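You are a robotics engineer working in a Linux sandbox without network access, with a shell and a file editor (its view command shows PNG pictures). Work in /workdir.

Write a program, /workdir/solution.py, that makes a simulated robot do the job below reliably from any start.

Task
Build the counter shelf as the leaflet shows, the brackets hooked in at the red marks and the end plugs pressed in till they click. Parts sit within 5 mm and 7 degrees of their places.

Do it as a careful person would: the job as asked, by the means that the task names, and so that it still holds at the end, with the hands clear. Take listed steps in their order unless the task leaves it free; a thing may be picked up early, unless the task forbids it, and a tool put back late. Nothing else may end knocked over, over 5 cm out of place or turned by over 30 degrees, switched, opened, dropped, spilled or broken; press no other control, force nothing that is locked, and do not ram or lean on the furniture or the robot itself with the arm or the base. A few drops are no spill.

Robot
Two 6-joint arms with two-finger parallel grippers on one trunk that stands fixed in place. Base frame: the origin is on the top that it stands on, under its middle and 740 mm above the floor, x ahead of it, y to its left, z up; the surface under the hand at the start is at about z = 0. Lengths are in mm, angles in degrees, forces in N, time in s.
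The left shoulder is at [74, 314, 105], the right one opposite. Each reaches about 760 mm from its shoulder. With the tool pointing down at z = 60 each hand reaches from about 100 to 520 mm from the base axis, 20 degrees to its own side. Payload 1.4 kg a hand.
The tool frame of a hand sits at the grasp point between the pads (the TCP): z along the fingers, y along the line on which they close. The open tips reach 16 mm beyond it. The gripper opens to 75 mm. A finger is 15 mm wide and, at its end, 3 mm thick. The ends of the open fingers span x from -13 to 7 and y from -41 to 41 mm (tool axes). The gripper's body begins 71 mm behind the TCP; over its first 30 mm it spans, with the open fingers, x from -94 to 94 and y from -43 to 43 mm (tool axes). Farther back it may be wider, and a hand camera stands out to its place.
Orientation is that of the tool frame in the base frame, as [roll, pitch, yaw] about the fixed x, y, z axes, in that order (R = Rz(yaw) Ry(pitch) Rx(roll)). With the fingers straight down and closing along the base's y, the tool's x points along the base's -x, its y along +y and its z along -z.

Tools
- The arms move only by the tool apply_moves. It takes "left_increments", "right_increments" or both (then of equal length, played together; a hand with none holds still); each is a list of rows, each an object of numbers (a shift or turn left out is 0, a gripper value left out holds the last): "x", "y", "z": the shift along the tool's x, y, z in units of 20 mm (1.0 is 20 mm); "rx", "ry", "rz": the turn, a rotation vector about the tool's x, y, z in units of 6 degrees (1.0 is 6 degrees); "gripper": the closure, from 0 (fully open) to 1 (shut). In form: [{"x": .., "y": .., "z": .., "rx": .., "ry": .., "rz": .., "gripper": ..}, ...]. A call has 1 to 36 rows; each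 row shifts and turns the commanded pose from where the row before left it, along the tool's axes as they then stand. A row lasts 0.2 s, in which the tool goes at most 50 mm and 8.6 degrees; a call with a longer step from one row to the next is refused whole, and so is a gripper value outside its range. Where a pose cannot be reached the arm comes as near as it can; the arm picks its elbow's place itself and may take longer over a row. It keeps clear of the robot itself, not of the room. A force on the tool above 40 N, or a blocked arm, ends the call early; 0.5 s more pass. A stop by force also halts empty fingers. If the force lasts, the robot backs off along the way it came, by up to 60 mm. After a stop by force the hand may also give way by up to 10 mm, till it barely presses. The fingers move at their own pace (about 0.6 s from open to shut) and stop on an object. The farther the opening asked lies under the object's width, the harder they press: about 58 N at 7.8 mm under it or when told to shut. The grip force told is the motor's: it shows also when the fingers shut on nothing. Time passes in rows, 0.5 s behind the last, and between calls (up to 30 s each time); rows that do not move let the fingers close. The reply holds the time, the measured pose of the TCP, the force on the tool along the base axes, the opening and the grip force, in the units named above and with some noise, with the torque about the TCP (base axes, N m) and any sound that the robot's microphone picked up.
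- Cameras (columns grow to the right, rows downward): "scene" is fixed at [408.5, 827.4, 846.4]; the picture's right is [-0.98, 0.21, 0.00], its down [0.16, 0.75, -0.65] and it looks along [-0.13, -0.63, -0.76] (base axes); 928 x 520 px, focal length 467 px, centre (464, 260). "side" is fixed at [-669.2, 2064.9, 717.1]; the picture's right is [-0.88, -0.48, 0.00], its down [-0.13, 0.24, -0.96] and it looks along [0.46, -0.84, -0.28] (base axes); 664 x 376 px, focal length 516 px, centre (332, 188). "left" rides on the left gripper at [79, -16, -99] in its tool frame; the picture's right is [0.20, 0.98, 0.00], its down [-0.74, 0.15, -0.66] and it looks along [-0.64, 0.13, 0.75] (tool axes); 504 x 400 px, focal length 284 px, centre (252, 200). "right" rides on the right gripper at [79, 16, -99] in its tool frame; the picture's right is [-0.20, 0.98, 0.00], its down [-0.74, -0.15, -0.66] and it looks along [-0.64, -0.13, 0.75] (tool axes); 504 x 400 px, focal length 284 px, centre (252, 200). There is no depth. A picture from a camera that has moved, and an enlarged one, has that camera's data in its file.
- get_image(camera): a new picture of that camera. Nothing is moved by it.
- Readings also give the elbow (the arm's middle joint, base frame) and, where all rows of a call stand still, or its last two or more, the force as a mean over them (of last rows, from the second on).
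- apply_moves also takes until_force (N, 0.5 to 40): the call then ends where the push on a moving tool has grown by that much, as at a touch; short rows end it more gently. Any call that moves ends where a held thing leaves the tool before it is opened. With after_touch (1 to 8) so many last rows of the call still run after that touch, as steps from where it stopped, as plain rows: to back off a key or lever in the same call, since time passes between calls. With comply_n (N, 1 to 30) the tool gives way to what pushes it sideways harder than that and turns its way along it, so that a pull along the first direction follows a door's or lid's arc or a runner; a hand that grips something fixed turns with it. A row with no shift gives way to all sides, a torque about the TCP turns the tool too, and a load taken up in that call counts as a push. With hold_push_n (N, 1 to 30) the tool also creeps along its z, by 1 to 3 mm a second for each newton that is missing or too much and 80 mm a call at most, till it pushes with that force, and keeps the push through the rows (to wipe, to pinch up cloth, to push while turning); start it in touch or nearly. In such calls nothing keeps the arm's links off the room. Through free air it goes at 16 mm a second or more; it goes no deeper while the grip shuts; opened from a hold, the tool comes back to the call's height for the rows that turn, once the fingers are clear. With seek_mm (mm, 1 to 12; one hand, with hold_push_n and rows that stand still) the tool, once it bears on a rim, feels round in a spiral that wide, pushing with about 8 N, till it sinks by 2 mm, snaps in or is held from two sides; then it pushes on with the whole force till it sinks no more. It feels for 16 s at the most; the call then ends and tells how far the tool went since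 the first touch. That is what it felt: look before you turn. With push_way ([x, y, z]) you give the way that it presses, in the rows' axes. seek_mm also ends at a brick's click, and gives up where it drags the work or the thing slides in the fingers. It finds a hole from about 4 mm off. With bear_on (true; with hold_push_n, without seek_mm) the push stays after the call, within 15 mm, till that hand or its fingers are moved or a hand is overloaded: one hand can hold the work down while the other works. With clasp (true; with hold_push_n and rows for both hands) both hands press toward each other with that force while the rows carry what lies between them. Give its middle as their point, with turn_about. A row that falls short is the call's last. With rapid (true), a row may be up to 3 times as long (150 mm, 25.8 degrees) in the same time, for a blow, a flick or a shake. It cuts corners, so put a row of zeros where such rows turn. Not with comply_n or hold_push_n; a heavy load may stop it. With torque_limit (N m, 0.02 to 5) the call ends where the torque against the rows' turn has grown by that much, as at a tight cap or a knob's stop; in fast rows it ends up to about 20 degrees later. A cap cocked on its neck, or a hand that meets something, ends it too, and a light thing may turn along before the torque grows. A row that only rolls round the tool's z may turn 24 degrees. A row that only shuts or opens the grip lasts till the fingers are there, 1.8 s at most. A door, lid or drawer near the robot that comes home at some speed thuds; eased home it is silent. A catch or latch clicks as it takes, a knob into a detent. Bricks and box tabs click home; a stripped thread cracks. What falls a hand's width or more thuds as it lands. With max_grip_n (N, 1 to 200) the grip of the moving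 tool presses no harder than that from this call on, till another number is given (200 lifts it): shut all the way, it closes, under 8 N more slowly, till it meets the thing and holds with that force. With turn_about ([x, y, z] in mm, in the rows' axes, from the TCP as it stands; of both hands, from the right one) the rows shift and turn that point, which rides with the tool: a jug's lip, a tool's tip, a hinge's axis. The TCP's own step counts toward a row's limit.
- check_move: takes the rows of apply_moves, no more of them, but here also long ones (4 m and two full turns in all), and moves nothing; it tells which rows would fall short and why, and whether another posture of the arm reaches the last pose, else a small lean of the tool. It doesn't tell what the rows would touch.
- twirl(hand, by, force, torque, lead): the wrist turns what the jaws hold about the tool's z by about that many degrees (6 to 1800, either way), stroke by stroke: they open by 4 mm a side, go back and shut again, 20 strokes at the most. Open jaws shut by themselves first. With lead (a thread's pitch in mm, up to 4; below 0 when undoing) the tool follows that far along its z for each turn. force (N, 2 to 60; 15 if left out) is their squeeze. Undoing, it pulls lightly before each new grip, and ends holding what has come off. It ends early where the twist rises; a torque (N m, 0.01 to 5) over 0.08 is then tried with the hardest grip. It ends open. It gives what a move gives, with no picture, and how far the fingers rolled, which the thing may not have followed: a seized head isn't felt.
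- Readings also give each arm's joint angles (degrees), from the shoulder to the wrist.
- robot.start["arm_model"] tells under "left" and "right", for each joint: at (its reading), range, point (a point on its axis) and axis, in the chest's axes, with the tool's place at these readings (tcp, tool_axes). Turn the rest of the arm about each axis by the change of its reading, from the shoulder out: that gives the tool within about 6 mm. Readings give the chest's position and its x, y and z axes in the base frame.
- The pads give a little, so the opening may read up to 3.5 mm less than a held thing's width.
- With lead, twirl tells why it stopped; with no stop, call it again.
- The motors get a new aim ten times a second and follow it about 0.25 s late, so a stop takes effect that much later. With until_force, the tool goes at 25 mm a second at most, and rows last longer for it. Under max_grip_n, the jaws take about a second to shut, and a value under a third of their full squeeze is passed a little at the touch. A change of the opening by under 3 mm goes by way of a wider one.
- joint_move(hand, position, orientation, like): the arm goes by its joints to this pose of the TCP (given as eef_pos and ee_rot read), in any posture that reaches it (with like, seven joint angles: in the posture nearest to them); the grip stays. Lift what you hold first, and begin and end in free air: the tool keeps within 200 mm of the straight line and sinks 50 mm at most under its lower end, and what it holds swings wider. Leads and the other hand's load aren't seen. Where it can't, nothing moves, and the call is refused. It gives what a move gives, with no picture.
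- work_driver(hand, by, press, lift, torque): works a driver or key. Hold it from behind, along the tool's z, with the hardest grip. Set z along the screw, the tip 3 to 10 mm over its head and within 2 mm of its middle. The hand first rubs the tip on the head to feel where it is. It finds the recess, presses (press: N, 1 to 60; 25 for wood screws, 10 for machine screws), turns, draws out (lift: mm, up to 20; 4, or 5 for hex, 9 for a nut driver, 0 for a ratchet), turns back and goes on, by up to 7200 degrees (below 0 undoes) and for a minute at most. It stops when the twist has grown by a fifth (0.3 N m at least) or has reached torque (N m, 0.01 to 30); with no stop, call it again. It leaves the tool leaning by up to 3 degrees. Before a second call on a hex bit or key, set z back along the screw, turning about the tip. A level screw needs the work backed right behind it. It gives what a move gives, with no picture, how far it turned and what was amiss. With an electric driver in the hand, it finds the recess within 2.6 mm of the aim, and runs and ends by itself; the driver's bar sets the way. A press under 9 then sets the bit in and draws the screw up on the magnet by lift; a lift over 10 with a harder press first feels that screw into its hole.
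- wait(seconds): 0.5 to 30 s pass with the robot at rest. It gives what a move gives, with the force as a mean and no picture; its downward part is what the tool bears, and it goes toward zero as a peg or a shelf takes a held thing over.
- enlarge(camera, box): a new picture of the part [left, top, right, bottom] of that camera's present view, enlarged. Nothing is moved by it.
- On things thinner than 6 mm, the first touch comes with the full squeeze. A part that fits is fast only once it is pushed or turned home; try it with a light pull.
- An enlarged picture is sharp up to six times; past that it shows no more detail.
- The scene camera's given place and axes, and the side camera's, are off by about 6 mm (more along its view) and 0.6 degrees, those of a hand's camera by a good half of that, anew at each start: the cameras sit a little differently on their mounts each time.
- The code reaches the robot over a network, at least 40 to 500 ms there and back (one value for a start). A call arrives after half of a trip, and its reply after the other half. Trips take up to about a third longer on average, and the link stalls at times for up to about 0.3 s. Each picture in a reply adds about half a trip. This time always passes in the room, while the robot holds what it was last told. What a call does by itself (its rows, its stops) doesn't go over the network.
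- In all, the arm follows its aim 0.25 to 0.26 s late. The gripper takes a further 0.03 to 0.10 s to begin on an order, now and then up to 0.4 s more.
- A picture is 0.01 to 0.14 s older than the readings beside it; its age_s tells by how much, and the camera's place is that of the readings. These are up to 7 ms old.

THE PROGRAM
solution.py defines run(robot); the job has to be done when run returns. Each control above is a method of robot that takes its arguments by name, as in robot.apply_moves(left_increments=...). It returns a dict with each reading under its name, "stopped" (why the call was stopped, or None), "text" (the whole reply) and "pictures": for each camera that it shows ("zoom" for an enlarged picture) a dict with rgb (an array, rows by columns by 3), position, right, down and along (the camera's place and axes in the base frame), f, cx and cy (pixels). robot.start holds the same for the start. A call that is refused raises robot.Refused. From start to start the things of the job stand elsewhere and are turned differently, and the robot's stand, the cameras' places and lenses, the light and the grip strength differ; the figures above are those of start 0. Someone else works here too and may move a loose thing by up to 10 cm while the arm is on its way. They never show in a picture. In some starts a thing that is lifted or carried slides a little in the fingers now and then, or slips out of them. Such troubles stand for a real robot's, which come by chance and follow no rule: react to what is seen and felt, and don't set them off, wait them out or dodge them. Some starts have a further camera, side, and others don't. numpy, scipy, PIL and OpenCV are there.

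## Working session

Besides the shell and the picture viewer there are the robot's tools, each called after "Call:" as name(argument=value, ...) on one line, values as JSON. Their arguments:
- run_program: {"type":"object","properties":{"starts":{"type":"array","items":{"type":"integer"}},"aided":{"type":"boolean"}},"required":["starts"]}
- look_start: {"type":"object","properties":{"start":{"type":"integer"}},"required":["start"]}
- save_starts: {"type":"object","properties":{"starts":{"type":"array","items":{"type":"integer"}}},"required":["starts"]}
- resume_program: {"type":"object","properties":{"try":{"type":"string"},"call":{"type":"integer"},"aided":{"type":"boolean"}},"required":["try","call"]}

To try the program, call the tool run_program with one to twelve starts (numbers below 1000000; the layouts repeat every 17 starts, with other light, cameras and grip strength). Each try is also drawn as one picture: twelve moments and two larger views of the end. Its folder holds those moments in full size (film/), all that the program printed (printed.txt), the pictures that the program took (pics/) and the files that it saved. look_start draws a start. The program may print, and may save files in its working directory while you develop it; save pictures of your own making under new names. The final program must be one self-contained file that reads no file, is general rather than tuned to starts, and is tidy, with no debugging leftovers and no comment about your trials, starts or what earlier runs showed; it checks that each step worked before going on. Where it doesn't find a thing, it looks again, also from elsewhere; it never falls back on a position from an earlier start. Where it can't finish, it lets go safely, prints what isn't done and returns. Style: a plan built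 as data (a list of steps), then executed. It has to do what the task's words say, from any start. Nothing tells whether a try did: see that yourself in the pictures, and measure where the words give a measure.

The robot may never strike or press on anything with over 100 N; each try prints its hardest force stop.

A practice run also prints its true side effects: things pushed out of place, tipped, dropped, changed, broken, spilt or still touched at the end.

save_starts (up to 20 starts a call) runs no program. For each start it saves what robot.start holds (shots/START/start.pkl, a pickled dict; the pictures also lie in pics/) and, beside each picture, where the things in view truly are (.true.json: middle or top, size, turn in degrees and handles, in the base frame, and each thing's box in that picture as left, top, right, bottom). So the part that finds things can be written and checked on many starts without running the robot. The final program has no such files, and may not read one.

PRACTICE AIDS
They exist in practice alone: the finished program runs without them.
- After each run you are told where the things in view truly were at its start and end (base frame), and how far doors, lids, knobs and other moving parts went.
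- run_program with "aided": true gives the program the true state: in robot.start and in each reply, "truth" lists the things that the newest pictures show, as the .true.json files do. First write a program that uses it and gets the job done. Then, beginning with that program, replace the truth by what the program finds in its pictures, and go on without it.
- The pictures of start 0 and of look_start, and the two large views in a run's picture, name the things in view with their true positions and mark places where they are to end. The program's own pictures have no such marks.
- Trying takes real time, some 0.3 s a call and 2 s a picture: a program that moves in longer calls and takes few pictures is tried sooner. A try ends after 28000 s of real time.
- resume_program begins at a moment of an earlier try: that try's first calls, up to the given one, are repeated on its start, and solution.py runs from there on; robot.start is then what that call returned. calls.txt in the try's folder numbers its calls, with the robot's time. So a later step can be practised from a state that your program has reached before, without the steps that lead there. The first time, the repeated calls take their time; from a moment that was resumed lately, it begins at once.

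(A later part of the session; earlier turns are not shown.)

```bash
cd /workdir; cat src/g_xsurvey.py
```

```text
# ---------------------------------------------------------------------------
# Finding things: many placings of a shape are tried against several pictures
# ---------------------------------------------------------------------------

# count: how many there are; reach: the mm by which a first guess may be off; tries: how many guesses that takes;
# proof: the share of its edges that must show; probes: points of it that are grey; zone: for the large things, the
# least and the most of x, y and yaw
Stock = collections.namedtuple("Stock", "count reach tries proof probes zone", defaults=[None, None])
STOCK = {"left tray": Stock(1, 12, 12000, 0.45, grid(0, (-140, 140), 8), ((230, 100, -125), (500, 700, -55))),
         "right tray": Stock(1, 12, 12000, 0.45, grid(0, (-140, 140), 8), ((230, -650, -125), (500, -50, -55))),
         "plinth": Stock(1, 9, 25000, 0.48, grid((-SOCKET_X, SOCKET_X), SOCKET_Y, 45), ((120, -220, 0), (400, 320, 360))),
         "upright": Stock(2, 8, 30000, 0.55), "board": Stock(2, 10, 30000, 0.55), "rail": Stock(2, 8, 10000, 0.55),
         "bracket": Stock(4, 7, 30000, 0.56), "plug": Stock(2, 4, 40000, 0.64)}


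def holders(kind, tray):
    """Where a tray's holders would keep the parts of a kind."""
    s = 1 if tray == "left tray" else -1
    return {"upright": [shift(78 * s, -140, 28) @ turn(x=-90)],
            "board": [pose((-83 * s, 0, 56), rot(120 * unit((-1, s, -s))))],
            "rail": [shift(-25 * s, 20, 18) @ turn(z=90)],
            "bracket": [shift(25 * s, y, 56) for y in (-20, 135)]}.get(kind, [])


@functools.cache
def loaded(tray):
    """The shape of a tray with the two large parts in it."""
    pieces, marks = [piece for piece in SHAPES[tray].pieces if piece[0][:, 2].max() < 16], []
    for kind in ("upright", "board"):
        (T,) = holders(kind, tray)
        pieces += [(apply(T, corners), *rest) for corners, *rest in SHAPES[kind].pieces]
        marks += [(apply(T, outline), T[:3, :3] @ normal, colour) for outline, normal, colour in SHAPES[kind].marks if colour]
    return Shape(pieces, marks)


@functools.cache
def rests(kind):
    """The poses in which a part can lie on a level surface, its middle over the origin."""
    shape, found = SHAPES[kind], [np.eye(4)] * (kind != "board")
    hull, middle = ConvexHull(shape.corners), shape.skin.mean(0)
    for plane in np.unique(hull.equations.round(3), axis=0):
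        foot = middle - (plane[:3] @ middle + plane[3] + 0.2) * plane[:3]
        if (hull.equations[:, :3] @ foot + hull.equations[:, 3]).max() < 0 and norm(foot - middle) < 30:
            if all(T[2, :3] @ plane[:3] > -0.99 for T in found):
                found.append(inv(frame((0, 0, 0), -plane[:3], (0.3, 1, 0.2))))
    return [shift(*-apply(T, shape.centre)[:2], -apply(T, shape.corners)[:, 2].min()) @ T for T in found]


def bulk(shape):
    """Points all over a shape and within it."""
    return np.vstack([shell(shape), 0.55 * shell(shape) + np.r_[0.45 * shape.centre, 0]])


def spun(T, twists, centre):
    """Poses turned about a point of theirs and shifted."""
    R, pivot = Rotation.from_rotvec(np.radians(twists[:, 3:])).as_matrix(), T[:, :3, :3] @ centre + T[:, :3, 3]
    result = T.copy()
    result[:, :3, :3] = R @ T[:, :3, :3]
    result[:, :3, 3] = pivot + twists[:, :3] - result[:, :3, :3] @ centre
    return result


class Shot:
    """A view that is kept, with the robot as it stood in it."""

    STEP, FAR = 4, 3000

    def __init__(self, view, robot):
        self.view, self.noted = view, []
        self.robot = [Body(b.name, b.shape, inv(view.camera.pose) @ b.pose, view.camera) for b in robot]
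        columns, rows = np.meshgrid(*(np.arange(0, n, self.STEP) + self.STEP / 2 - 0.5 for n in view.size))
        self.rays = np.dstack([(np.dstack([columns, rows]) - view.centre) / view.f, np.ones(rows.shape)])
        self.depth = np.full(rows.shape, self.FAR, np.float32)

    def shadow(self, body):
        """The depth at which a body stands in each part of the picture."""
        C, depth = self.view.camera.pose, np.full_like(self.depth, self.FAR)
        for corners, planes in zip((p[0] for p in body.shape.pieces), solids([body])):
            pixels, depths = self.view.project(apply(body.pose, corners))
            if depths.max() > 1:
                (left, top), (right, bottom) = np.clip([pixels.min(0) / self.STEP, pixels.max(0) / self.STEP + 1], 0, 999).astype(int)
                rays, part = self.rays[top:bottom, left:right], depth[top:bottom, left:right]
                own = planes @ C
                slope = np.tensordot(own[:, :3], rays, (1, 2)) + 1e-9
                at = -own[:, 3, None, None] / slope
                enters, leaves = np.where(slope < 0, at, -np.inf).max(0), np.where(slope > 0, at, np.inf).min(0)
                part[:] = np.where((enters < leaves) & (enters > 0), np.minimum(part, enters), part)
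        return depth

    def screen(self, things):
        """Takes note of what is known to stand in the picture."""
        for body in [b for b in self.robot + things if b not in self.noted]:
            self.depth = np.minimum(self.depth, self.shadow(body))
            if body.name not in ("link", "finger"):
                self.view.claim(Outline(self.view, body, screens(self.robot + things), 9000))
            self.noted.append(body)

    def locate(self, p, slack):
        """For points in the camera's frame (3 x ...): their places in the picture's maps, and which of them show."""
        view, z = self.view, np.maximum(p[2], 1)
        u, v = ((p[k] * (view.f / z) + np.float32(view.centre[k] + 0.5)).astype(np.int32) for k in (0, 1))
        shown = (u >= 2) & (u < view.size[0] - 2) & (v >= 2) & (v < view.size[1] - 2)
        shown &= z < self.depth.ravel().take(v // self.STEP * self.depth.shape[1] + u // self.STEP, mode="clip") + slack
        return v * view.size[0] + u, shown

    def tint(self, points, colour):
        """How well points agree with a colour, and which of them show."""
        at, shown = self.locate(apply(inv(self.view.camera.pose), points).T, 6)
        return self.view.colour[colour].ravel().take(at, mode="clip") / 255, shown

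    def rate(self, shape, T, count, reach):
        """For each pose of a shape: how much of it shows, and how much of that lies on edges and has its colour."""
        view, f4 = self.view, np.float32
        M = (inv(view.camera.pose) @ T).astype(f4)
        R, t = M[:, :3, :3].transpose(1, 0, 2), M[:, :3, 3].T[:, :, None]
        eye = -(R * t).sum(0)
        long = np.nonzero(shape.length > min(8, 1.5 * reach))[0]
        k = long[np.linspace(0, len(long) - 1, count).astype(int)]
        p, way = R @ shape.point[k].T.astype(f4) + t, R @ shape.way[k].T.astype(f4)
        front1, front2 = (eye @ n[k].T.astype(f4) > (n * shape.point)[k].sum(1).astype(f4) for n in (shape.n1, shape.n2))
        du, dv = (way[j] - p[j] / p[2] * way[2] for j in (0, 1))
        layer = (np.arctan2(du, -dv) * f4(BINS / np.pi) + f4(BINS + 0.5)).astype(np.int32) % BINS
        at, shown = self.locate(p, 3 + reach)
        shown &= view.claimed.ravel().take(at, mode="clip") == 0
        scale = view.f / np.maximum(M[:, 2, 3:], 60)
        weight = np.where(front1 & front2, f4(0.45), front1 | front2) * shown * np.minimum(np.hypot(du, dv), 1)
        distance = view.distance.ravel().take(layer * view.size.prod() + at, mode="clip") / (3 + 2 * reach * scale)
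        near = (weight / (1 + distance * distance)).sum(1)
        k = slice(count // 2)
        at, shown = self.locate(R @ shape.skin[k].T.astype(f4) + t, 3 + reach)
        shown &= eye @ shape.skin_normal[k].T.astype(f4) > (shape.skin_normal * shape.skin)[k].sum(1).astype(f4)
        tint = shown * np.where(shape.skin_colour[k] == RED, f4(3), f4(1))
        hue = (view.colour.ravel().take(shape.skin_colour[k] * view.size.prod() + at, mode="clip") * tint).sum(1) / 255
        worth = np.minimum(scale[:, 0] * shape.radius / 25, 1) / count
        return worth * weight.sum(1), worth * near * (0.25 + 0.75 * (hue + 0.7) / (tint.sum(1) + 1))


def rating(shots, shape, T, count, reach):
    """By how much poses of a shape agree with the shots, beyond chance."""
    shown, agreed = np.zeros((2, len(T)))
    middles = T[:, :3, :3] @ shape.centre + T[:, :3, 3]
    for shot in shots:
        pixels, depth = shot.view.project(middles)
        index = np.nonzero(shot.view.shows(pixels, -0.5 * shape.radius * shot.view.f / np.maximum(depth, 100)[:, None]))[0]
        for part in np.array_split(index, 1 + len(index) * count // 100000) if len(index) else ():
            more = shot.rate(shape, T[part], count, reach)
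            shown[part], agreed[part] = shown[part] + more[0], agreed[part] + more[1]
    return (agreed - (0.2 + 0.014 * reach) * shown) / (shown + 0.4) ** 0.7


def distinct(shape, T, scores, apart, count, crowd):
    """The best poses that differ by some mm, with no more than a crowd of them in one spot."""
    order = np.argsort(-scores)[:12000]
    ends = np.vstack([shape.centre, shape.centre + np.diag(np.ptp(shape.corners, axis=0)) / 2])
    marks = (T[order, :3, :3] @ ends.T + T[order, :3, 3:]).transpose(2, 1, 0).astype(np.float32)
    room, kept = np.full(len(order), crowd), []
    while (room > 0).any() and len(kept) < count:
        kept.append((room > 0).argmax())
        away = abs(marks - marks[:, :, kept[-1], None]).max(1)
        room -= (away[0] < 12 + 0.2 * shape.radius) + crowd * (away.max(0) <= apart)
    return order[kept]


def search(shots, shape, T, reach, merit, wobble, spots=18):
    """The best placings of a shape and their scores. The most promising of many poses climb, from coarse to fine."""
    points, count, size = 36, 260, np.ptp(shape.corners, axis=0)
    T = T[distinct(shape, T, rating(shots, shape, T, points, reach) + merit(T, reach), reach, count, count // spots)]
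    while reach > 0.8:
        spread = 0.55 * reach * np.r_[1, 1, wobble, np.degrees(np.r_[wobble, wobble, 1] / shape.radius)]
        twists = spread * RANDOM.standard_normal((len(T), 7000 // count, 6))
        twists[:, :6], points, reach = 0, min(points + 12, 110), 0.75 * reach
        twists[:, 1:6, :3] = RANDOM.normal(0, 0.12 * size.max(), (len(T), 5, 1)) * T[:, None, :3, size.argmax()]
        tries = spun(np.repeat(T, twists.shape[1], 0), twists.reshape(-1, 6), shape.centre)
        best = np.argsort(-rating(shots, shape, tries, points, reach).reshape(len(T), -1))[:, :4]
        mean = spun(T, np.take_along_axis(twists, best[..., None], 1).mean(1), shape.centre)
        T = np.stack([mean, tries[best[:, 0] + twists.shape[1] * np.arange(len(T))]], 1).reshape(-1, 4, 4)
        scores = rating(shots, shape, T, points, reach) + merit(T, reach)
        better = scores.reshape(-1, 2).argmax(1) + np.arange(0, len(T), 2)
        count = max(50, int(0.7 * count))
        best = better[distinct(shape, T[better], scores[better], reach, count, max(5, count // spots))]
        T, scores = T[best], scores[best]
        leaders = distinct(shape, T, scores, 1, 8, 1)
        if reach > 1.5 and wobble > 0.3:
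            turns = [(0, 0, 0, 0, 0, angle) for angle in (90, 180) for _ in leaders]
            T = np.vstack([T, spun(np.tile(T[leaders], (2, 1, 1)), np.array(turns, float), shape.centre)])
    return T[leaders], scores[leaders]


class Survey:
    """Looks around with all cameras till every thing is found; lost ones are sought first where they last were."""

    def __init__(self, world, lost=()):
        self.world, self.lost, self.shots, self.hunches, self.checked = world, lost, [], [], []
        self.points = grid(range(60, 631, 30), range(-720, 781, 30), 20)
        self.covered, self.round = np.zeros(len(self.points)), 0

    def missing(self):
        return [kind for kind, stock in STOCK.items() if len(self.world.find(kind)) < stock.count]

    def likelihood(self, points, kinds):
        """How likely it is that a missing thing of these kinds lies at each of some points. A tray brings half the kit."""
        def around(middle, x, y):
            return np.exp(-0.5 * (((points - middle)[:, :2] / (x, y)) ** 4).sum(1))

        world = self.world
        zones = [np.array(STOCK[kind].zone)[:, :2] for kind in kinds if STOCK[kind].zone]
        value = 0.01 + sum(2 * around((*zone.mean(0), 0), *np.ptp(zone, axis=0) / 2.5) for zone in zones)
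        trays = [b.middle for b in world.things if b.name in TRAYS]
        for tray in trays:
            own = collections.Counter(b.name for b in world.things if norm(b.origin - tray) <= norm(b.origin - trays).min())
            lacking = any(own[kind] < STOCK[kind].count / 2 for kind in kinds if not STOCK[kind].zone)
            value += around(tray - (15, 0, 0), 260, 200) * (1 if lacking and not self.lost else 0.08)
        value += sum(2 * around(b.middle, 110, 110) for b in self.lost if b.name in kinds)
        return value * (world.room.shape.depth(points) > 0 if world.find("leaflet") else 1)

    def worth(self):
        """What a look at each point of the table is worth now."""
        return self.likelihood(self.points, self.missing()) * (0.02 + np.exp(-1.5 * self.covered))

    def shoot(self, eye, spot=None, width=None):
        world = self.world
        view = world.view(eye, spot, width)
        for body in [b for b in world.things if b.name not in FIXTURES and b.parent is None]:
            world.belief.loosen(body, (0.35, 0.15))
        world.digest(eye, view)
        if eye is not world:
            view.camera = Body(eye.name, parent=eye.camera)
            world.belief.loosen(view.camera, (0.1, 0.02))
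            world.belief.attach(view.camera, None)
        self.covered += view.sight(self.points, screens(world.scenery(eye)))
        self.shots.append(Shot(view, [b for b in world.scenery(eye) if b not in world.things]))
        alike = [shot for shot in self.shots if (shot.view.camera is world.camera) == (eye is world)]
        if len(alike) > (4 if eye is world else 11):
            self.discard(alike[0])

    def discard(self, shot):
        self.shots.remove(shot)
        if shot.view.camera is not self.world.camera:
            self.world.belief.forget(shot.view.camera)

    def look_from_afar(self):
        """Enlarges the part of the scene camera's view that is worth most."""
        world, points = self.world, self.points
        worth = self.worth() * (world.lens.sight(points, screens(world.scenery(world))) > 0)
        spot = max(points[np.argsort(-worth)[:200:4]], key=lambda point: worth @ (norm(points - point) < 220))
        self.shoot(world, spot, 400)

    def send_camera(self, points, worth):
        """Brings the camera of a free hand to where it sees most of some points. Gives that arm, or None."""
        choices = [c for arm in self.world.arms if not arm.held for c in self.world.lookouts(arm, points, worth)]
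        choices = sorted((c for c in choices if c[0] > 0), key=lambda c: -c[0])
        return next((arm for _, arm, q in choices if self.world.send_to(arm, [q])), None)

    def look_from_near(self):
        arm = self.send_camera(self.points, self.worth())
        if arm:
            self.shoot(arm)

    def check(self, middle):
        """Looks closely at a spot where a thing seems to lie."""
        world, points = self.world, middle + grid((-12, 12), (-12, 12), 12)
        self.checked.append(middle)
        arm = self.send_camera(points, np.ones(4))
        if arm:
            self.shoot(arm, middle, 250)
        if world.lens.sight(points, screens(world.scenery(world))).all():
            self.shoot(world, middle, 300)

    def verdict(self, body):
        """How well the shots bear a thing out, with and without the edges of known things, and from how many places."""
        results = []
        for fresh in (True, False):
            outlines = [Outline(shot.view, body, screens(self.world.things + shot.robot), fresh=fresh) for shot in self.shots]
            outlines = [o for o in outlines if o.weight.sum() > 2]
            for outline in outlines:
                outline.collect(5)
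            outlines = sorted(outlines, key=lambda o: support([o]))[len(outlines) // 4:]
            results.append((support(outlines), len({tuple(o.view.camera.pose[:3, 3] // 30) for o in outlines if support([o]) > 0.45})))
        return min(results)

    def levels(self, points):
        """The height of the surface that bears a thing at each of some points."""
        heights = np.zeros(len(points))
        for body in self.world.things:
            corners = apply(body.pose, body.shape.pieces[0][0])
            if np.ptp(corners[:, 2]) < 25 and body.shape.radius > 150 and body.name != "upright":
                top = corners[:, 2].max()
                inside = (solids([body])[0] @ (np.c_[points[:, :2], points[:, :2] * 0] + (0, 0, top - 4, 1)).T).max(0) < 0
                heights[inside & ((top < 25) | (RANDOM.random(len(points)) < 0.4))] = top
        return heights

    def tinted(self, points, colour):
        """How far the shots agree that points have a colour."""
        tint = shown = 0
        for shot in self.shots:
            value, shows = shot.tint(points, colour)
            tint, shown = tint + value * shows, shown + shows
        return (tint + 0.1) / (shown + 0.5)

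    def bareness(self, points):
        """How far the table is free of grey things around some points."""
        grey = cv2.blur(self.tinted(grid(range(0, 700, 10), range(-800, 900, 10), 0), GREY).reshape(70, -1), (9, 9))
        rows, columns = np.clip((points[:, :2] + (5, 805)) // 10, 0, (69, 169)).astype(int).T
        return (1 - grey[rows, columns]) ** 2

    def guesses(self, kind, spots=None):
        """Poses in which a thing may lie, anywhere or around some spots, drawn where the shots show its colour."""
        stock, shape, poses = STOCK[kind], SHAPES[kind], np.array(rests(kind))
        for shot in self.shots:
            shot.screen(self.world.things)
        count = (6 if kind != "plinth" else 12) * stock.tries
        if stock.zone:
            places, rest = RANDOM.uniform(*stock.zone, (count, 3)), np.zeros(count, int)
            yaws, places[:, 2] = places[:, 2].copy(), 0
            spin = Rotation.from_euler("z", yaws[:, None], degrees=True)
            odds = np.prod([self.tinted(places + spin.apply(probe), GREY) ** 2 for probe in stock.probes], 0)
        else:
            odds = self.likelihood(self.points, [kind]) * (self.covered > 0)
            if spots is None:
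                places = RANDOM.choice(self.points, count, p=odds / odds.sum()) + RANDOM.uniform(-15, 15, (count, 3))
            else:
                places = RANDOM.choice(spots, stock.tries) + RANDOM.normal(0, 0.25 * shape.radius, (stock.tries, 3))
            count = len(places)
            yaws, places[:, 2] = RANDOM.uniform(0, 360, count), self.levels(places)
            rest = RANDOM.integers(len(poses), size=count) * ((kind != "plug") | (RANDOM.random(count) < 0.4))
            odds = self.tinted(places + (poses[:, :3, :3] @ shape.centre + poses[:, :3, 3])[rest], shape.skin_colour[0]) ** 5
            odds *= 1 + 12 * self.bareness(places)
        k = np.argsort(RANDOM.exponential(size=count) / odds)[:stock.tries]
        T = spun(poses[rest[k]], np.column_stack([places[k], np.zeros((len(k), 2)), yaws[k]]), shape.centre)
        return np.vstack([T] + [[b.pose @ H] for b in self.world.things if b.name in TRAYS for H in holders(kind, b.name)])

    def bear_out(self, bodies, shots):
        for shot in shots:
            self.world.belief.fit(shot.view, bodies, self.world.things + shot.robot, tries=1500, count=2)

    def face_up(self, rail):
        """Turns a rail over if its pegs show on the other side of the bar."""
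        over = rail.pose @ shift(z=20) @ turn(x=180)
        bar, votes = solids([rail])[:1], []
        for T in (rail.pose, over):
            pegs, vote = apply(T, grid((-PEG_X, PEG_X), (-1, 1), (-3, -5))), 0
            for shot in self.shots:
                eye, (tint, shown) = shot.view.camera.pose[:3, 3], shot.tint(pegs, GREEN)
                apart = ~hidden(eye, 2 * pegs - eye, (bar - (0, 0, 0, 1.5), np.array([[*rail.middle, 130]])))
                vote += (tint - 0.4) @ (shown & apart)
            votes.append(vote + 0.5 * T[2, 2])
        note("pegs", np.array(votes))
        if votes[1] > votes[0]:
            rail.pose = over

    def find_tray(self, kind):
        """Looks for a loaded tray in the newest shot, whose camera may still be well off."""
        world, shot = self.world, self.shots[-1]
        wobble = 0.1 if shot.view.camera is world.camera else 0.6
        found = search([shot], loaded(kind), self.guesses(kind), STOCK[kind].reach, lambda T, reach: 0, wobble)
        for T, score in list(zip(*found))[:2]:
            start = world.belief.snapshot()
            bodies = [world.add(kind, level(*T[:2, 3], 0, heading(T)), (15, 15, 0.3, 0.1, 0.1, 2.5))]
            for part in ("upright", "board"):
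                bodies.append(world.add(part, holders(part, kind)[0], (1, 0.4), bodies[0]))
            self.bear_out(bodies, self.shots[::-1])
            verdicts = [self.verdict(b) for b in bodies]
            note("tray", kind, bodies[0].middle, heading(T), score, np.array(verdicts))
            if all(good for _, good in verdicts[1:]) and np.mean([v[0] for v in verdicts]) > 0.5:
                for body in bodies[1:]:
                    world.belief.attach(body, None)
                return
            for body in bodies:
                world.remove(body)
            world.belief.restore(start)

    def find_leaflet(self):
        """It stands between the trays, just before the wall."""
        world = self.world
        for body in world.find("leaflet"):
            world.remove(body)
        x, y, _ = np.mean([b.middle for b in world.things if b.name in TRAYS], 0)
        leaflet = world.add("leaflet", level(x + 130, y, 0, -90), (8, 8, 0.3, 0.1, 0.1, 1.5))
        self.bear_out([leaflet], self.shots)
        note("leaflet", leaflet.middle, heading(leaflet.pose), *self.verdict(leaflet))
        world.set_wall()

    def candidates(self, kind):
        """Poses in which a missing thing seems to lie. For the small parts the best spots are searched again."""
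        world, stock, shape = self.world, STOCK[kind], SHAPES[kind]
        earlier = np.reshape([b.pose for b in self.lost if b.name == kind], (-1, 4, 4))

        def merit(T, reach):
            """A thing mostly stands upright on something; a patch of its colour amid bare table speaks for it."""
            middles = T[:, :3, :3] @ shape.centre + T[:, :3, 3]
            room = clearance(bulk(shape), T, solids([world.table, *world.things]), 10.0) if len(T) < 1000 else 0
            there = (abs(T[:, None] - earlier)[:, :, :3].max(3).max(2) < 4).any(1)
            return (0.2 * self.bareness(middles) * self.tinted(middles, shape.pieces[0][1]) + 0.04 * (T[:, 2, 2] > 0.9)
                    - 0.03 * np.maximum(0, abs(room) - 1 - 0.5 * reach) * ~there)

        T, scores = search(self.shots, shape, np.vstack([self.guesses(kind), earlier]), stock.reach, merit, 0.1 if stock.zone else 0.6)
        if kind in ("bracket", "plug"):
            best = T[:stock.count - len(world.find(kind)) + 1]
            more = self.guesses(kind, best[:, :3, :3] @ shape.centre + best[:, :3, 3])
            more = search(self.shots, shape, more, 0.7 * stock.reach, merit, 0.6, len(best) + 1)
            T, scores = np.vstack([T, more[0]]), np.r_[scores, more[1]]
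        return [T[k] for k in distinct(shape, T, scores, 3, stock.count + 6, 3) if scores[k] > 0.16]

    def place(self, kind, T):
        """Adds a thing, fitted to the shots. One that seems to rest on the table is taken to."""
        shape, spread = SHAPES[kind], (1.5, 2)
        up = max((rest[2, :3] for rest in rests(kind)), key=lambda up: up @ T[2, :3])
        flat = nudged(T, np.r_[0, 0, 0, np.degrees(np.cross(T[:3, :3] @ up, (0, 0, 1)))], apply(T, shape.centre))
        height = apply(flat, shape.corners)[:, 2].min()
        if STOCK[kind].zone or (up @ T[2, :3] > 0.985 and height < 4.5):
            T, spread = shift(z=-height) @ flat, (3, 3, 0.3, 0.1, 0.1, 1) if STOCK[kind].zone else (1.5, 1.5, 0.5, 0.7, 0.7, 2)
        body = self.world.add(kind, T, spread)
        self.bear_out([body], self.shots)
        if kind == "rail":
            self.face_up(body)
        return body

    def find(self, kind):
        """Adds the things of a kind that two shots bear out; a doubtful one is kept as a hunch."""
        world, stock, trials = self.world, STOCK[kind], []
        for T in self.candidates(kind):
            start, body = world.belief.snapshot(), self.place(kind, T)
            share, good = self.verdict(body)
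            afloat = clearance(shell(body.shape), body.pose, solids([world.table, *(b for b in world.things if b is not body)]))[0] > 4.5
            trials.append((share * (1 - 0.25 * afloat), good, body))
            note("try", kind, body.middle, body.pose[2, :3], heading(body.pose, 1), *trials[-1][:2])
            world.remove(body)
            world.belief.restore(start)
        taken = []
        for share, good, body in sorted(trials, key=lambda trial: -trial[0]):
            others = solids([b for b in world.things + taken if b.name != "leaflet"])
            if kind in self.missing() and clearance(bulk(body.shape), body.pose, others)[0] > -3 - 0.4 * self.round:
                if share > stock.proof * (1 - 0.015 * self.round) and good > 1:
                    self.place(kind, body.pose)
                elif share > 0.7 * stock.proof:
                    taken.append(body)
                    checks = sum(norm(body.middle - middle) < 15 for middle in self.checked)
                    self.hunches.append((share / stock.proof - 0.25 * checks, kind, body.middle))

    def complete(self, rounds=10):
        """Gives whether all things are found."""
        world = self.world
        try:
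            for self.round in range(rounds):
                for look in (self.look_from_afar, self.look_from_near):
                    look()
                    for kind in TRAYS if not world.find("leaflet") else ():
                        if kind in self.missing():
                            self.find_tray(kind)
                if (not world.find("leaflet") or (self.round == 2 and not world.find("plinth"))) and not set(TRAYS) & set(self.missing()):
                    self.find_leaflet()
                for promise, _, middle in sorted((h for h in self.hunches if h[1] in self.missing()), key=lambda h: -h[0])[:2]:
                    if promise > 0.7 + 0.2 * (self.round < 4):
                        self.check(middle)
                if self.round >= (1 if self.lost else 2) and world.find("leaflet"):
                    self.hunches = []
                    for kind in self.missing():
                        self.find(kind)
                    if not self.missing():
                        break
        finally:
            for shot in list(self.shots):
                self.discard(shot)
            world.belief.cov[:len(world.first_doubt), :len(world.first_doubt)] += 0.02 * world.first_doubt
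        return not self.missing()
```

```bash
cd /workdir; cat src/d_vision.py
```

```text
# ---------------------------------------------------------------------------
# Seeing: the edges of the shapes are fitted to the edges in the pictures
# ---------------------------------------------------------------------------

BINS = 12
RANDOM = np.random.default_rng(1)


class Body:
    """A frame, with or without a shape, placed in its parent's frame."""

    def __init__(self, name, shape=None, local=None, parent=None):
        self.name, self.shape, self.parent = name, shape, parent
        self.local = np.eye(4) if local is None else local.copy()
        self.centre = shape.centre if shape else np.zeros(3)
        self.origin = self.middle

    @property
    def pose(self):
        return self.local if self.parent is None else self.parent.pose @ self.local

    @pose.setter
    def pose(self, T):
        self.local = T.copy() if self.parent is None else inv(self.parent.pose) @ T

    @property
    def middle(self):
        return apply(self.pose, self.centre)

    @property
    def setting(self):
        return self.local

    def displace(self, setting, twist):
        self.local = setting @ nudged(np.eye(4), twist, self.centre)

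    def screws(self):
        return screws(self.pose @ shift(*self.centre))

    def chain(self):
        return [self] + (self.parent.chain() if self.parent else [])


def camera_pose(picture):
    return frame(picture["position"], picture["along"], picture["down"])


def solids(bodies):
    """The planes of all pieces of these bodies, in the base frame."""
    return np.vstack([np.zeros((0, PLANES, 4))] + [body.shape.planes @ inv(body.pose) for body in bodies])


def screens(bodies):
    """The same, with a bounding ball for each piece."""
    balls = [np.column_stack([apply(b.pose, b.shape.balls[:, :3]), b.shape.balls[:, 3]]) for b in bodies]
    return solids(bodies), np.vstack([np.zeros((0, 4))] + balls)


def first_hit(eye, points, blockers):
    """For each point, how far from the eye the first screen lies on the way to it."""
    planes, balls = blockers
    rays, length = unit(points - eye), norm(points - eye)
    along = (balls[:, :3] - eye) @ rays.T
    near = (norm(balls[:, :3] - eye)[:, None] ** 2 - along ** 2 < balls[:, 3:] ** 2) & (along - balls[:, 3:] < length)
    piece, ray = np.nonzero(near)
    start = (planes[:, :, :3] @ eye + planes[:, :, 3] + 0.05)[piece]
    slope = np.einsum("ijk,ik->ij", planes[piece, :, :3], rays[ray]) + 1e-9
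    enters = np.where(slope < 0, -start / slope, -np.inf).max(1, initial=-np.inf)
    leaves = np.where(slope > 0, -start / slope, np.inf).min(1, initial=np.inf)
    hits = (enters < leaves) & (enters > 0)
    np.minimum.at(length, ray[hits], enters[hits])
    return length


def hidden(eye, points, blockers, slack=0.6):
    return first_hit(eye, points, blockers) < norm(points - eye) - slack


class Lens:
    """How a camera, which is a body, maps the room to a picture."""

    def __init__(self, picture, camera):
        self.camera, self.f = camera, float(picture["f"])
        self.centre = np.array([picture["cx"], picture["cy"]], float) - 0.5
        self.size = np.array(np.shape(picture["rgb"])[1::-1])

    def project(self, points):
        """The pixels and depths of points of the base frame."""
        p = apply(inv(self.camera.pose), points)
        depth = np.maximum(p[..., 2], 1.0)
        return self.centre + self.f * p[..., :2] / depth[..., None], depth

    def shows(self, pixels, border=3):
        return ((pixels > border) & (pixels < self.size - 1 - border)).all(-1)

    def sight(self, points, blockers):
        """How well the points show, from 0 to 1: best from near and from above."""
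        eye, (pixels, depth) = self.camera.pose[:3, 3], self.project(points)
        shown = self.shows(pixels, 12) & ~hidden(eye, points, blockers)
        return shown * np.minimum(1, self.f / depth / 0.8) * unit(eye - points)[:, 2]

    def flow(self, points):
        """How the pixels of points move with a screw (points x 2 x 6)."""
        C = self.camera.pose
        p = apply(inv(C), points)
        depth = np.maximum(p[:, 2], 1)[:, None, None]
        J = C[:3, :3].T @ sway(points)
        return self.f / depth * (J[:, :2] - p[:, :2, None] / depth * J[:, 2:])


class View(Lens):
    """One picture with its edges and colours."""

    def __init__(self, picture, camera):
        super().__init__(picture, camera)
        self.rgb = np.asarray(picture["rgb"], np.uint8)
        rgb = np.float32(self.rgb)
        mix = np.array([[0.33, 0.34, 0.33], [0.5, -0.5, 0], [0.25, 0.25, -0.5]], np.float32)
        smooth = cv2.GaussianBlur(rgb @ mix.T, (0, 0), 0.9)
        self.gx, self.gy = (np.int16(cv2.Sobel(smooth, cv2.CV_32F, k, 1 - k, scale=16)) for k in (1, 0))
        self.noise = max(32.0, float(np.percentile(norm(np.hypot(self.gx[::3, ::3], self.gy[::3, ::3])), 40)))
        self.colour = self._colours(cv2.GaussianBlur(rgb, (0, 0), 1.2))
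        self.claimed = np.zeros(rgb.shape[:2], np.uint8)

    def bare(self, pixels):
        """Which pixels may show an edge of something new."""
        return self.lookup(self.claimed, 0, pixels)[0] == 0

    def claim(self, outline):
        """Sets aside the edges that an outline accounts for."""
        pixels, depths = self.project(apply(outline.body.pose, outline.point))
        for (u, v), depth in zip(np.round(pixels), depths):
            cv2.circle(self.claimed, (int(u), int(v)), int(1.8 + 0.7 * self.f / depth), 1, -1)
        self.__dict__.pop("distance", None)

    @staticmethod
    def _colours(rgb):
        """For each of the four colours, how well each pixel agrees with it (0 to 255)."""
        r, g, b = np.log(rgb + 8).transpose(2, 0, 1)
        red = np.clip((r - g - 0.4) / 0.2, 0, 1) * np.clip((0.45 - (g - b)) / 0.2, 0, 1)
        green = np.clip((g - r - 0.06) / 0.15, 0, 1) * np.clip((g - b - 0.15) / 0.2, 0, 1)
        rest = (1 - red) * (1 - green)
        glare, dark = (rgb[..., 0] - 205) / 30, np.clip((np.percentile(g[::4, ::4], 90) - 0.6 - g) / 0.4, 0, 1)
        wood = rest * np.clip(np.maximum((r - b - 0.15) / 0.2, glare), 0, 1)
        grey = rest * np.clip((0.55 + 0.1 * dark - abs(r - b)) / 0.2, 0, 1)
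        return np.uint8(255 * np.array([grey, wood, red, green]))

    def distance(self):
        """For each edge direction, each pixel's distance from an edge of that direction, in thirds of a pixel."""
        gx, gy = (cv2.GaussianBlur(np.float32(g), (0, 0), 0.8) for g in (self.gx, self.gy))
        xx, yy, xy = (gx * gx).sum(2), (gy * gy).sum(2), (gx * gy).sum(2)
        angle = 0.5 * np.arctan2(2 * xy, xx - yy)
        size = np.minimum(np.sqrt(xx + yy) * (100 / self.noise), 30000)
        edges = cv2.Canny((size * np.cos(angle)).astype(np.int16), (size * np.sin(angle)).astype(np.int16),
                          220, 400, L2gradient=True) > 0
        _, labels, stats, _ = cv2.connectedComponentsWithStats(edges.astype(np.uint8))
        edges &= (stats[labels, cv2.CC_STAT_AREA] > 6) & (self.claimed == 0)
        rows, columns = np.nonzero(edges)
        turned = angle[rows, columns] * BINS / np.pi
        maps = np.empty((BINS, *edges.shape), np.uint8)
        for k in range(BINS):
            blank = np.ones(edges.shape, np.uint8)
            own = abs((turned - k + BINS / 2) % BINS - BINS / 2) < 1
            blank[rows[own], columns[own]] = 0
            maps[k] = np.minimum(3 * cv2.distanceTransform(blank, cv2.DIST_L2, 3) + 0.5, 255)
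        return maps

    def lookup(self, maps, layer, pixels):
        """The maps' values at the pixels, and which of these lie in the picture."""
        width, height = self.size
        u, v = (pixels[..., 0] + 0.5).astype(np.int32), (pixels[..., 1] + 0.5).astype(np.int32)
        within = (u >= 0) & (u < width) & (v >= 0) & (v < height)
        return maps.ravel().take((layer * height + v) * width + u, mode="clip"), within

    def agreement(self, edges, layer, weight, faces, colour, tint, reach):
        """For many placings: how near edge points lie to edges of their direction, and face points to their colour."""
        distance, within = self.lookup(self.distance, layer, edges)
        score = np.where(within, 1 / (1 + (distance / np.float32(1.8 * reach + 3)) ** 2), np.float32(0.4)) @ weight
        if len(colour):
            value, within = self.lookup(self.colour, colour, faces)
            score += 0.5 * np.where(within, value / np.float32(255), np.float32(0.6)) @ tint / tint.sum()
        return score

    def edges_across(self, pixels, normals, reach):
        """The offsets and strengths of the edges that cross short lines along the normals."""
        steps = np.arange(-reach, reach + 1, dtype=np.float32)
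        along = normals[:, ::-1] * (1, -1)
        gx = gy = 0
        for side in (-1.5, 0, 1.5):
            at = ((pixels + side * along)[:, None] + steps[:, None] * normals[:, None]).astype(np.float32)
            gx = gx + cv2.remap(self.gx, at, None, cv2.INTER_LINEAR) / 3
            gy = gy + cv2.remap(self.gy, at, None, cv2.INTER_LINEAR) / 3
        across = norm(gx * normals[:, None, :1] + gy * normals[:, None, 1:]) / self.noise
        askew = norm(gx * along[:, None, :1] + gy * along[:, None, 1:]) / self.noise
        before, at, after = across[:, :-2], across[:, 1:-1], across[:, 2:]
        peak = (at > before) & (at >= after) & (at > 2) & (askew[:, 1:-1] < 0.8 + 0.35 * at)
        halo = cv2.dilate(across.astype(np.float32), np.ones((1, 9), np.uint8))[:, 1:-1]
        strength = np.where(peak, np.clip((at - 1.5) / 4, 0, 1) * (at / (halo + 1e-6)) ** 1.5, 0)
        offset = steps[1:-1] + 0.5 * (before - after) / np.minimum(before - 2 * at + after, -1e-6)
        best = np.argsort(-strength, 1)[:, :4]
        return np.take_along_axis(offset, best, 1).clip(-reach, reach), np.take_along_axis(strength, best, 1)


class Outline:
    """The edge points and face points of a body that a view should show."""

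    def __init__(self, view, body, blockers, most=260, border=3, fresh=False):
        self.view, self.body = view, body
        shape, T, eye = body.shape, body.pose, view.camera.pose[:3, 3]
        own_eye = apply(inv(T), eye)
        sight = unit(own_eye - shape.point)
        front1, front2 = (sight * shape.n1).sum(1), (sight * shape.n2).sum(1)
        middle = unit(shape.n1 + shape.n2)
        rim = unit(np.cross(shape.way, sight))
        rim *= np.sign((rim * middle).sum(1))[:, None]
        crease = (front1 > 0) & (front2 > 0)
        point = shape.point + shape.bevel[:, None] * (np.where(crease[:, None], middle, rim) - shape.n1 - shape.n2)
        pixels, depth = view.project(apply(T, point))
        seen = view.shows(pixels, border) & (depth > 15) & (view.bare(pixels) if fresh else True) & (np.maximum(front1, front2) > 0.05)
        seen &= (abs((sight * shape.way).sum(1)) < 0.97) & (shape.length * view.f / depth > 5)
        seen &= ~crease | (np.minimum(front1, front2) > 0.05)
        index = np.nonzero(seen & (~crease | shape.creased))[0]
        index = index[~hidden(eye, apply(T, shape.point[index]), blockers)]
        stride = max(1.0, len(index) / most)
        index = index[np.arange(0, len(index) - 0.5, stride).astype(int)]
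        self.index, self.point, self.way, self.crease = index, point[index], shape.way[index], crease[index]
        self.blur = np.hypot(0.15, shape.bevel[index] * np.where(self.crease, 0.5, 0.1))
        scale = view.f / depth[index]
        self.weight = np.minimum(1, SPACING * stride / np.maximum(np.clip(shape.length[index], 6, 25), 8 / scale))
        self.weight *= np.where(self.crease & (shape.bevel[index] > 0), 0.5, 1)
        skin = apply(T, shape.skin)
        index = np.nonzero(((unit(own_eye - shape.skin) * shape.skin_normal).sum(1) > 0.25)
                           & view.shows(view.project(skin)[0], border))[0][:400]
        index = index[~hidden(eye, skin[index], blockers)][:most // 3]
        self.skin, self.colour = shape.skin[index], shape.skin_colour[index]
        self.found = self.strength = None
        self.near = float(np.clip(np.median(scale) / 2.5, 1, 2.5)) if len(scale) else 1.0

    def lines(self):
        """The edge points in the base frame, their pixels, normals there, and spreads in pixels."""
        T = self.body.pose
        points = apply(T, self.point)
        pixels, depth = self.view.project(points)
        along = unit(self.view.project(apply(T, self.point + 0.1 * self.way))[0] - pixels)
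        return points, pixels, along[:, ::-1] * (1, -1), np.hypot(0.45, self.blur * self.view.f / depth)

    def collect(self, reach):
        _, pixels, normals, _ = self.lines()
        offset, self.strength = self.view.edges_across(pixels, normals, int(reach * self.near))
        self.found = pixels[:, None] + offset[..., None] * normals[:, None]

    def match(self, slack):
        """Each point's offset to its likeliest edges, and how sure that is."""
        points, pixels, normals, spread = self.lines()
        offsets = ((self.found - pixels[:, None]) * normals[:, None]).sum(2)
        spread = np.hypot(spread, slack * self.near)
        odds = self.strength * np.exp(-0.5 * (offsets / (1.5 * spread[:, None])) ** 2)
        total = odds.sum(1)
        return points, normals, (odds * offsets).sum(1) / (total + 1e-9), total / (total + 0.12), spread

    def evidence(self, slack=None):
        """The information on the body's screw against the camera, and the pull of the edges (None: as expected)."""
        if slack is None:
            (points, _, normals, spread), offset, sure = self.lines(), 0 * self.weight, np.where(self.crease, 0.4, 0.8)
        else:
            points, normals, offset, sure, spread = self.match(slack)
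        A = np.einsum("ij,ijk->ik", normals, self.view.flow(points))
        weighted = A.T * (sure * self.weight / spread ** 2)
        return weighted @ A, weighted @ offset

    def colour_share(self):
        if not len(self.skin):
            return 1.0
        pixels = self.view.project(apply(self.body.pose, self.skin))[0]
        value, within = self.view.lookup(self.view.colour, self.colour, pixels)
        return float(value[within].mean()) / 255 if within.any() else 1.0


def support(outlines):
    """The share of the outlines that lies on edges, lessened where the colours are wrong."""
    outlines = [o for o in outlines if len(o.point)]
    if not outlines:
        return 0.0
    weights = [o.weight * np.where(o.crease, 0.6, 1) for o in outlines]
    return float(sum((w @ o.match(0)[3]) / 0.89 * min(1, 0.3 + o.colour_share()) for w, o in zip(weights, outlines))
                 / sum(w.sum() for w in weights))


class Belief:
    """The joint uncertainty of all bodies. Each has six freedoms, in mm and degrees."""

    def __init__(self):
        self.bodies, self.cov = [], np.zeros((0, 0))

    def own(self, body):
        k = 6 * self.bodies.index(body)
        return slice(k, k + 6)

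    def loosen(self, body, spread, axes=None, keep=1.0):
        """Adds doubt along a frame's axes (else the body's), after keeping a share of the old doubt."""
        if body not in self.bodies:
            self.bodies.append(body)
            self.cov = np.pad(self.cov, (0, 6))
        own = self.own(body)
        root = np.eye(6) if axes is None else np.linalg.solve(body.screws(), screws(axes))
        root = root * np.repeat(spread, 6 // len(spread))
        self.cov[own] *= keep
        self.cov[:, own] *= keep
        self.cov[own, own] += root @ root.T

    def forget(self, body):
        if body in self.bodies:
            self.cov = np.delete(np.delete(self.cov, self.own(body), 0), self.own(body), 1)
            self.bodies.remove(body)

    def screws(self, body, base):
        """How a body moves against a base body, or the room, with all the freedoms."""
        S = np.zeros((6, len(self.cov)))
        own, other = set(body.chain()), set(base.chain() if base else [])
        for link in (own ^ other).intersection(self.bodies):
            S[:, self.own(link)] = link.screws() * (1 if link in own else -1)
        return S

    def attach(self, body, parent):
        A = np.eye(len(self.cov))
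        A[self.own(body)] = np.linalg.solve(body.screws(), self.screws(body, parent))
        self.cov = A @ self.cov @ A.T
        T, body.parent = body.pose, parent
        body.pose = T

    def doubt(self, body, base=None, points=None):
        """The largest spread (mm) of a body's corners, or of some points, against a base body."""
        J = sway(apply(body.pose, body.shape.corners[::3] if points is None else points)) @ self.screws(body, base)
        return float(np.sqrt(((J @ self.cov) * J).sum((1, 2)).max()))

    def spreads(self, body, base, points):
        """The largest spread of a body's points against a base body, along each of the body's axes."""
        J = body.pose[:3, :3].T @ sway(apply(body.pose, points)) @ self.screws(body, base)
        return np.sqrt(((J @ self.cov) * J).sum(2).max(0))

    def snapshot(self):
        return [b.setting for b in self.bodies], self.cov.copy()

    def restore(self, snapshot, state=None):
        settings, self.cov = snapshot[0], snapshot[1].copy()
        state = np.zeros(len(self.cov)) if state is None else state
        for body, setting, twist in zip(self.bodies, settings, state.reshape(-1, 6)):
            body.displace(setting, twist)

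    def solve(self, start, state, outlines, slacks):
        """Moves the bodies till the outlines lie on their edges. Gives the state and how unlikely it was."""
        prior = start[1]
        for slack in slacks:
            info, pull = np.zeros_like(prior), np.zeros(len(prior))
            for outline in outlines:
                S = self.screws(outline.body, outline.view.camera)
                H, g = outline.evidence(slack)
                info, pull = info + S.T @ H @ S, pull + S.T @ g
            gain = np.linalg.inv(np.eye(len(prior)) + info @ prior)
            stress = gain @ (pull + info @ state)
            state, cov = prior @ stress, prior @ gain
            self.restore((start[0], (cov + cov.T) / 2), state)
        return state, float(stress @ state)

    def guesses(self, outlines, count, tries):
        """The best few distinct states from a search, coarse to fine, through what is still in doubt."""
        view = outlines[0].view
        root = np.linalg.cholesky(self.cov + 1e-6 * np.eye(len(self.cov)))
        lines = [o.lines() for o in outlines]
        skins = [apply(o.body.pose, o.skin) for o in outlines]
        pixels = np.vstack([line[1] for line in lines] + [view.project(s)[0] for s in skins])
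        S = [self.screws(o.body, view.camera) @ root for o in outlines]
        J = np.vstack([view.flow(p) @ s for p, s in zip([line[0] for line in lines] + skins, S * 2)])
        normals = np.vstack([line[2] for line in lines])
        layer = np.round(np.arctan2(normals[:, 1], normals[:, 0]) * BINS / np.pi).astype(int) % BINS
        weight = np.concatenate([o.weight * np.where(o.crease, 0.6, 1) for o in outlines])
        colour = np.concatenate([o.colour for o in outlines])
        n = len(layer)
        _, size, axes = np.linalg.svd(J.reshape(-1, len(root)) / np.sqrt(len(J)), full_matrices=False)
        size, axes = size[:7][size[:7] > 0.7], axes[:7][size[:7] > 0.7]
        if not len(size) or size[0] < 1.5:
            return [np.zeros(len(root))]
        moves = (J @ axes.T).reshape(-1, len(size)).T.astype(np.float32)
        weight = (weight / weight.sum()).astype(np.float32)
        tint = np.where(colour >= RED, 3, 1).astype(np.float32)
        reach = 2.0
        while np.prod(np.maximum(1, 3.5 * size / reach)) > tries:
            reach *= 1.15
        tries = int(min(tries, 300 + 30 * np.prod(np.maximum(1, size))))
        trial = np.vstack([np.zeros(len(size)), 1.25 * RANDOM.standard_normal((tries, len(size)))])
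        while True:
            score = -0.004 * (trial ** 2).sum(1)
            for k in range(0, len(trial), 1000):
                at = (trial[k:k + 1000].astype(np.float32) @ moves).reshape(-1, len(pixels), 2) + pixels.astype(np.float32)
                score[k:k + 1000] += view.agreement(at[:, :n], layer, weight, at[:, n:], colour, tint, reach)
            order = np.argsort(-score)[:600]
            last = reach <= 2
            kept = trial[order[:1]]
            for candidate in trial[order]:
                if len(kept) < (count if last else 24) and norm((kept - candidate) * size).min() > (6 if last else 0.8 * reach):
                    kept = np.vstack([kept, candidate])
            if last:
                return [root @ axes.T @ k for k in kept]
            noise = RANDOM.standard_normal((len(kept), tries // 64, len(size))) * np.minimum(0.5 * reach / size, 0.6)
            trial = np.vstack([kept, (kept[:, None] + noise).reshape(-1, len(size))])
            reach *= 0.68

    def fit(self, view, bodies, scene, least=0.4, evidence=1.5, tries=4000, count=3):
        """Fits the bodies to a view. Gives the outlines of those that it bears out; the others play no part."""
        def outlines(some, most, border=3):
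            blockers = screens(scene)
            return [o for o in (Outline(view, b, blockers, most, border) for b in some) if len(o.point) > 3]

        start, best = self.snapshot(), (-np.inf,)
        rough = outlines(bodies, max(40, 180 // max(1, len(bodies))), -25)
        for state in self.guesses(rough, count, tries) if rough else []:
            self.restore(start, state)
            for reach, slacks in ((9, (3, 3, 2)), (5, (1.5, 1, 0.5, 0))):
                fine = outlines([o.body for o in rough], 260)
                for outline in fine:
                    outline.collect(reach)
                state, strain = self.solve(start, state, fine, slacks)
            if sum(o.weight.sum() for o in fine) > evidence:
                best = max(best, (support(fine) - 0.003 * strain, state, fine), key=lambda b: b[0])
        if best[0] < 0.6 * least:
            self.restore(start)
            return []
        self.restore(start, best[1])
        good = [o for o in best[2] if support([o]) > least]
        self.solve(start, best[1], good, (0,))
        return good
```

```bash
cd /workdir; grep -v "  mv\|try \|CHECKP" runs/031_start4/log.txt | awk '$1>=100 && $1<=111' | cut -c1-200; grep -v "  mv\|try \|CHECKP" runs/031_start4/log.txt | awk '$1>=146 && $1<=153' | cut -c1-200;  grep -v "  mv\|try \|CHECKP" runs/031_start4/log.txt | awk '$1>=296 && $1<=326' | cut -c1-200
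```

```text
  103 c43 ##### plug drop
  103 c43 ===== x 0
  103 c43 [286.7 633.4 12.0] 2.48 0.22 ['left', 'right']
  110 c47   pic13 left 0.2s lef0.9 boa0.9 MISS plug
  110 c47 FAILED <prog.Body object at 0x7f24a4e2cbd0>
  110 c47    why Lost ['plug'] ['action', 'pick', 'reach_for']
  146 c64 [286.7 633.1 11.7] 2.59 0.30 ['left', 'right']
  152 c67   pic21 left 0.2s lef0.9 boa0.9 MISS plug
  152 c67 FAILED <prog.Body object at 0x7f248d9305d0>
  152 c67    why Lost ['plug'] ['action', 'pick', 'reach_for']
  308 c156   pic57 right 0.3s rig0.7 upr0.9 boa0.9 *plu0.8
  308 c156 pre [2.4 19.9 18.6 0.9 -0.4 -1.2]
  313 c159   pic58 right 0.1s rig0.7 boa0.7 *plu0.8
  313 c159 pre [-2.1 -2.1 1.4 -0.2 0.9 -0.1]
  319 c161 at [0.6 0.4 -1.1 0.3 -0.4 -0.3]
  320 c162 gap 12.80 25.80
  326 c167 back 34.00 [-1.8 -1.8 1.8 -0.8 0.5 0.4]
  326 c167 FAILED <prog.Body object at 0x7f248fa6a250>
  326 c167    why Lost ['plug'] ['action', 'pick', 'grip', 'shut_on']
```

```bash
cd /workdir; cat dev/mont.py | head -20; python3 dev/mont.py 3 0 1 runs/031_start4/o/013.jpg runs/031_start4/o/021.jpg runs/031_start4/o/058.jpg; grep -v "  mv\|CHECKP" runs/031_start4/log.txt | awk '$1>=110 && $1<=136' | cut -c1-150
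```

```text
import sys
from PIL import Image, ImageDraw
def mont(out,files,cols=3,rot=0,scale=1.0):
    ims=[Image.open(f).convert('RGB').rotate(rot,expand=True) for f in files]
    ims=[i.resize((int(i.width*scale),int(i.height*scale)),Image.LANCZOS) for i in ims]
    w=max(i.width for i in ims);h=max(i.height for i in ims)
    M=Image.new('RGB',(w*min(cols,len(ims)),h*((len(ims)+cols-1)//cols)))
    for k,(i,f) in enumerate(zip(ims,files)):
        ImageDraw.Draw(i).text((2,2),f.split('/')[-1],fill=(255,255,0))
        M.paste(i,((k%cols)*w,(k//cols)*h))
    M.save(out)
if __name__=='__main__':
    mont('/workdir/v/m.png',sys.argv[4:],int(sys.argv[1]),int(sys.argv[2]),float(sys.argv[3]))
  110 c47   pic13 left 0.2s lef0.9 boa0.9 MISS plug
  110 c47 FAILED <prog.Body object at 0x7f24a4e2cbd0>
  110 c47    why Lost ['plug'] ['action', 'pick', 'reach_for']
  116 c51   pic14 scene 0.4s *lef0.7 upr0.6 boa0.8 *rig0.7 upr0.6 boa0.8 *pli0.7 rai0.9 rai0.5 bra0.7 bra0.9 bra0.8 bra0.7 plu0.8 plu0.4
  116 c52   pic15 left 0.0s  MISS left tray MISS right tray MISS plinth
  116 c53   pic16 right 0.0s  MISS left tray MISS right tray MISS plinth
  116 c53 ===== x 1
  116 c54   pic17 scene 0.2s lef0.7 upr0.9 boa0.7 pli0.8 rai1.0 bra0.8 bra0.8
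  123 c57   pic18 left 0.5s lef0.6 upr0.7 boa0.9 pli0.7 rai0.6 bra0.9
  123 c58   pic19 scene 0.2s lef0.8 upr0.9 boa0.7 pli0.7 rai0.9 bra0.8 bra0.7
  135 c62   pic20 left 0.4s lef0.6 upr0.7 boa1.0 pli0.6 rai1.0 bra0.8 bra0.8
  135 c62 try plug [286.7 632.9 11.7] [-0.0 0.0 1.0] 163.63 0.85 2
  135 c62 try plug [286.7 632.9 11.7] [0.0 -0.0 1.0] -16.53 0.86 2
  135 c62 try plug [214.7 527.0 21.7] [-0.1 0.2 1.0] -179.65 0.06 0
  135 c62 try plug [215.8 512.8 21.3] [0.1 0.1 1.0] 176.48 0.30 0
  135 c62 try plug [212.1 529.8 22.6] [-0.1 0.1 1.0] 177.20 0.25 1
  135 c62 try plug [216.0 468.3 21.8] [0.1 0.1 1.0] 178.51 0.41 0
  135 c62 try plug [541.2 599.7 22.2] [0.1 -0.1 1.0] 90.64 0.47 1
  135 c62 try plug [216.1 509.5 23.2] [-0.0 -0.1 1.0] -3.85 0.27 0
  135 c62 SURVEY rounds 2 missing [] cpu 7.65
```

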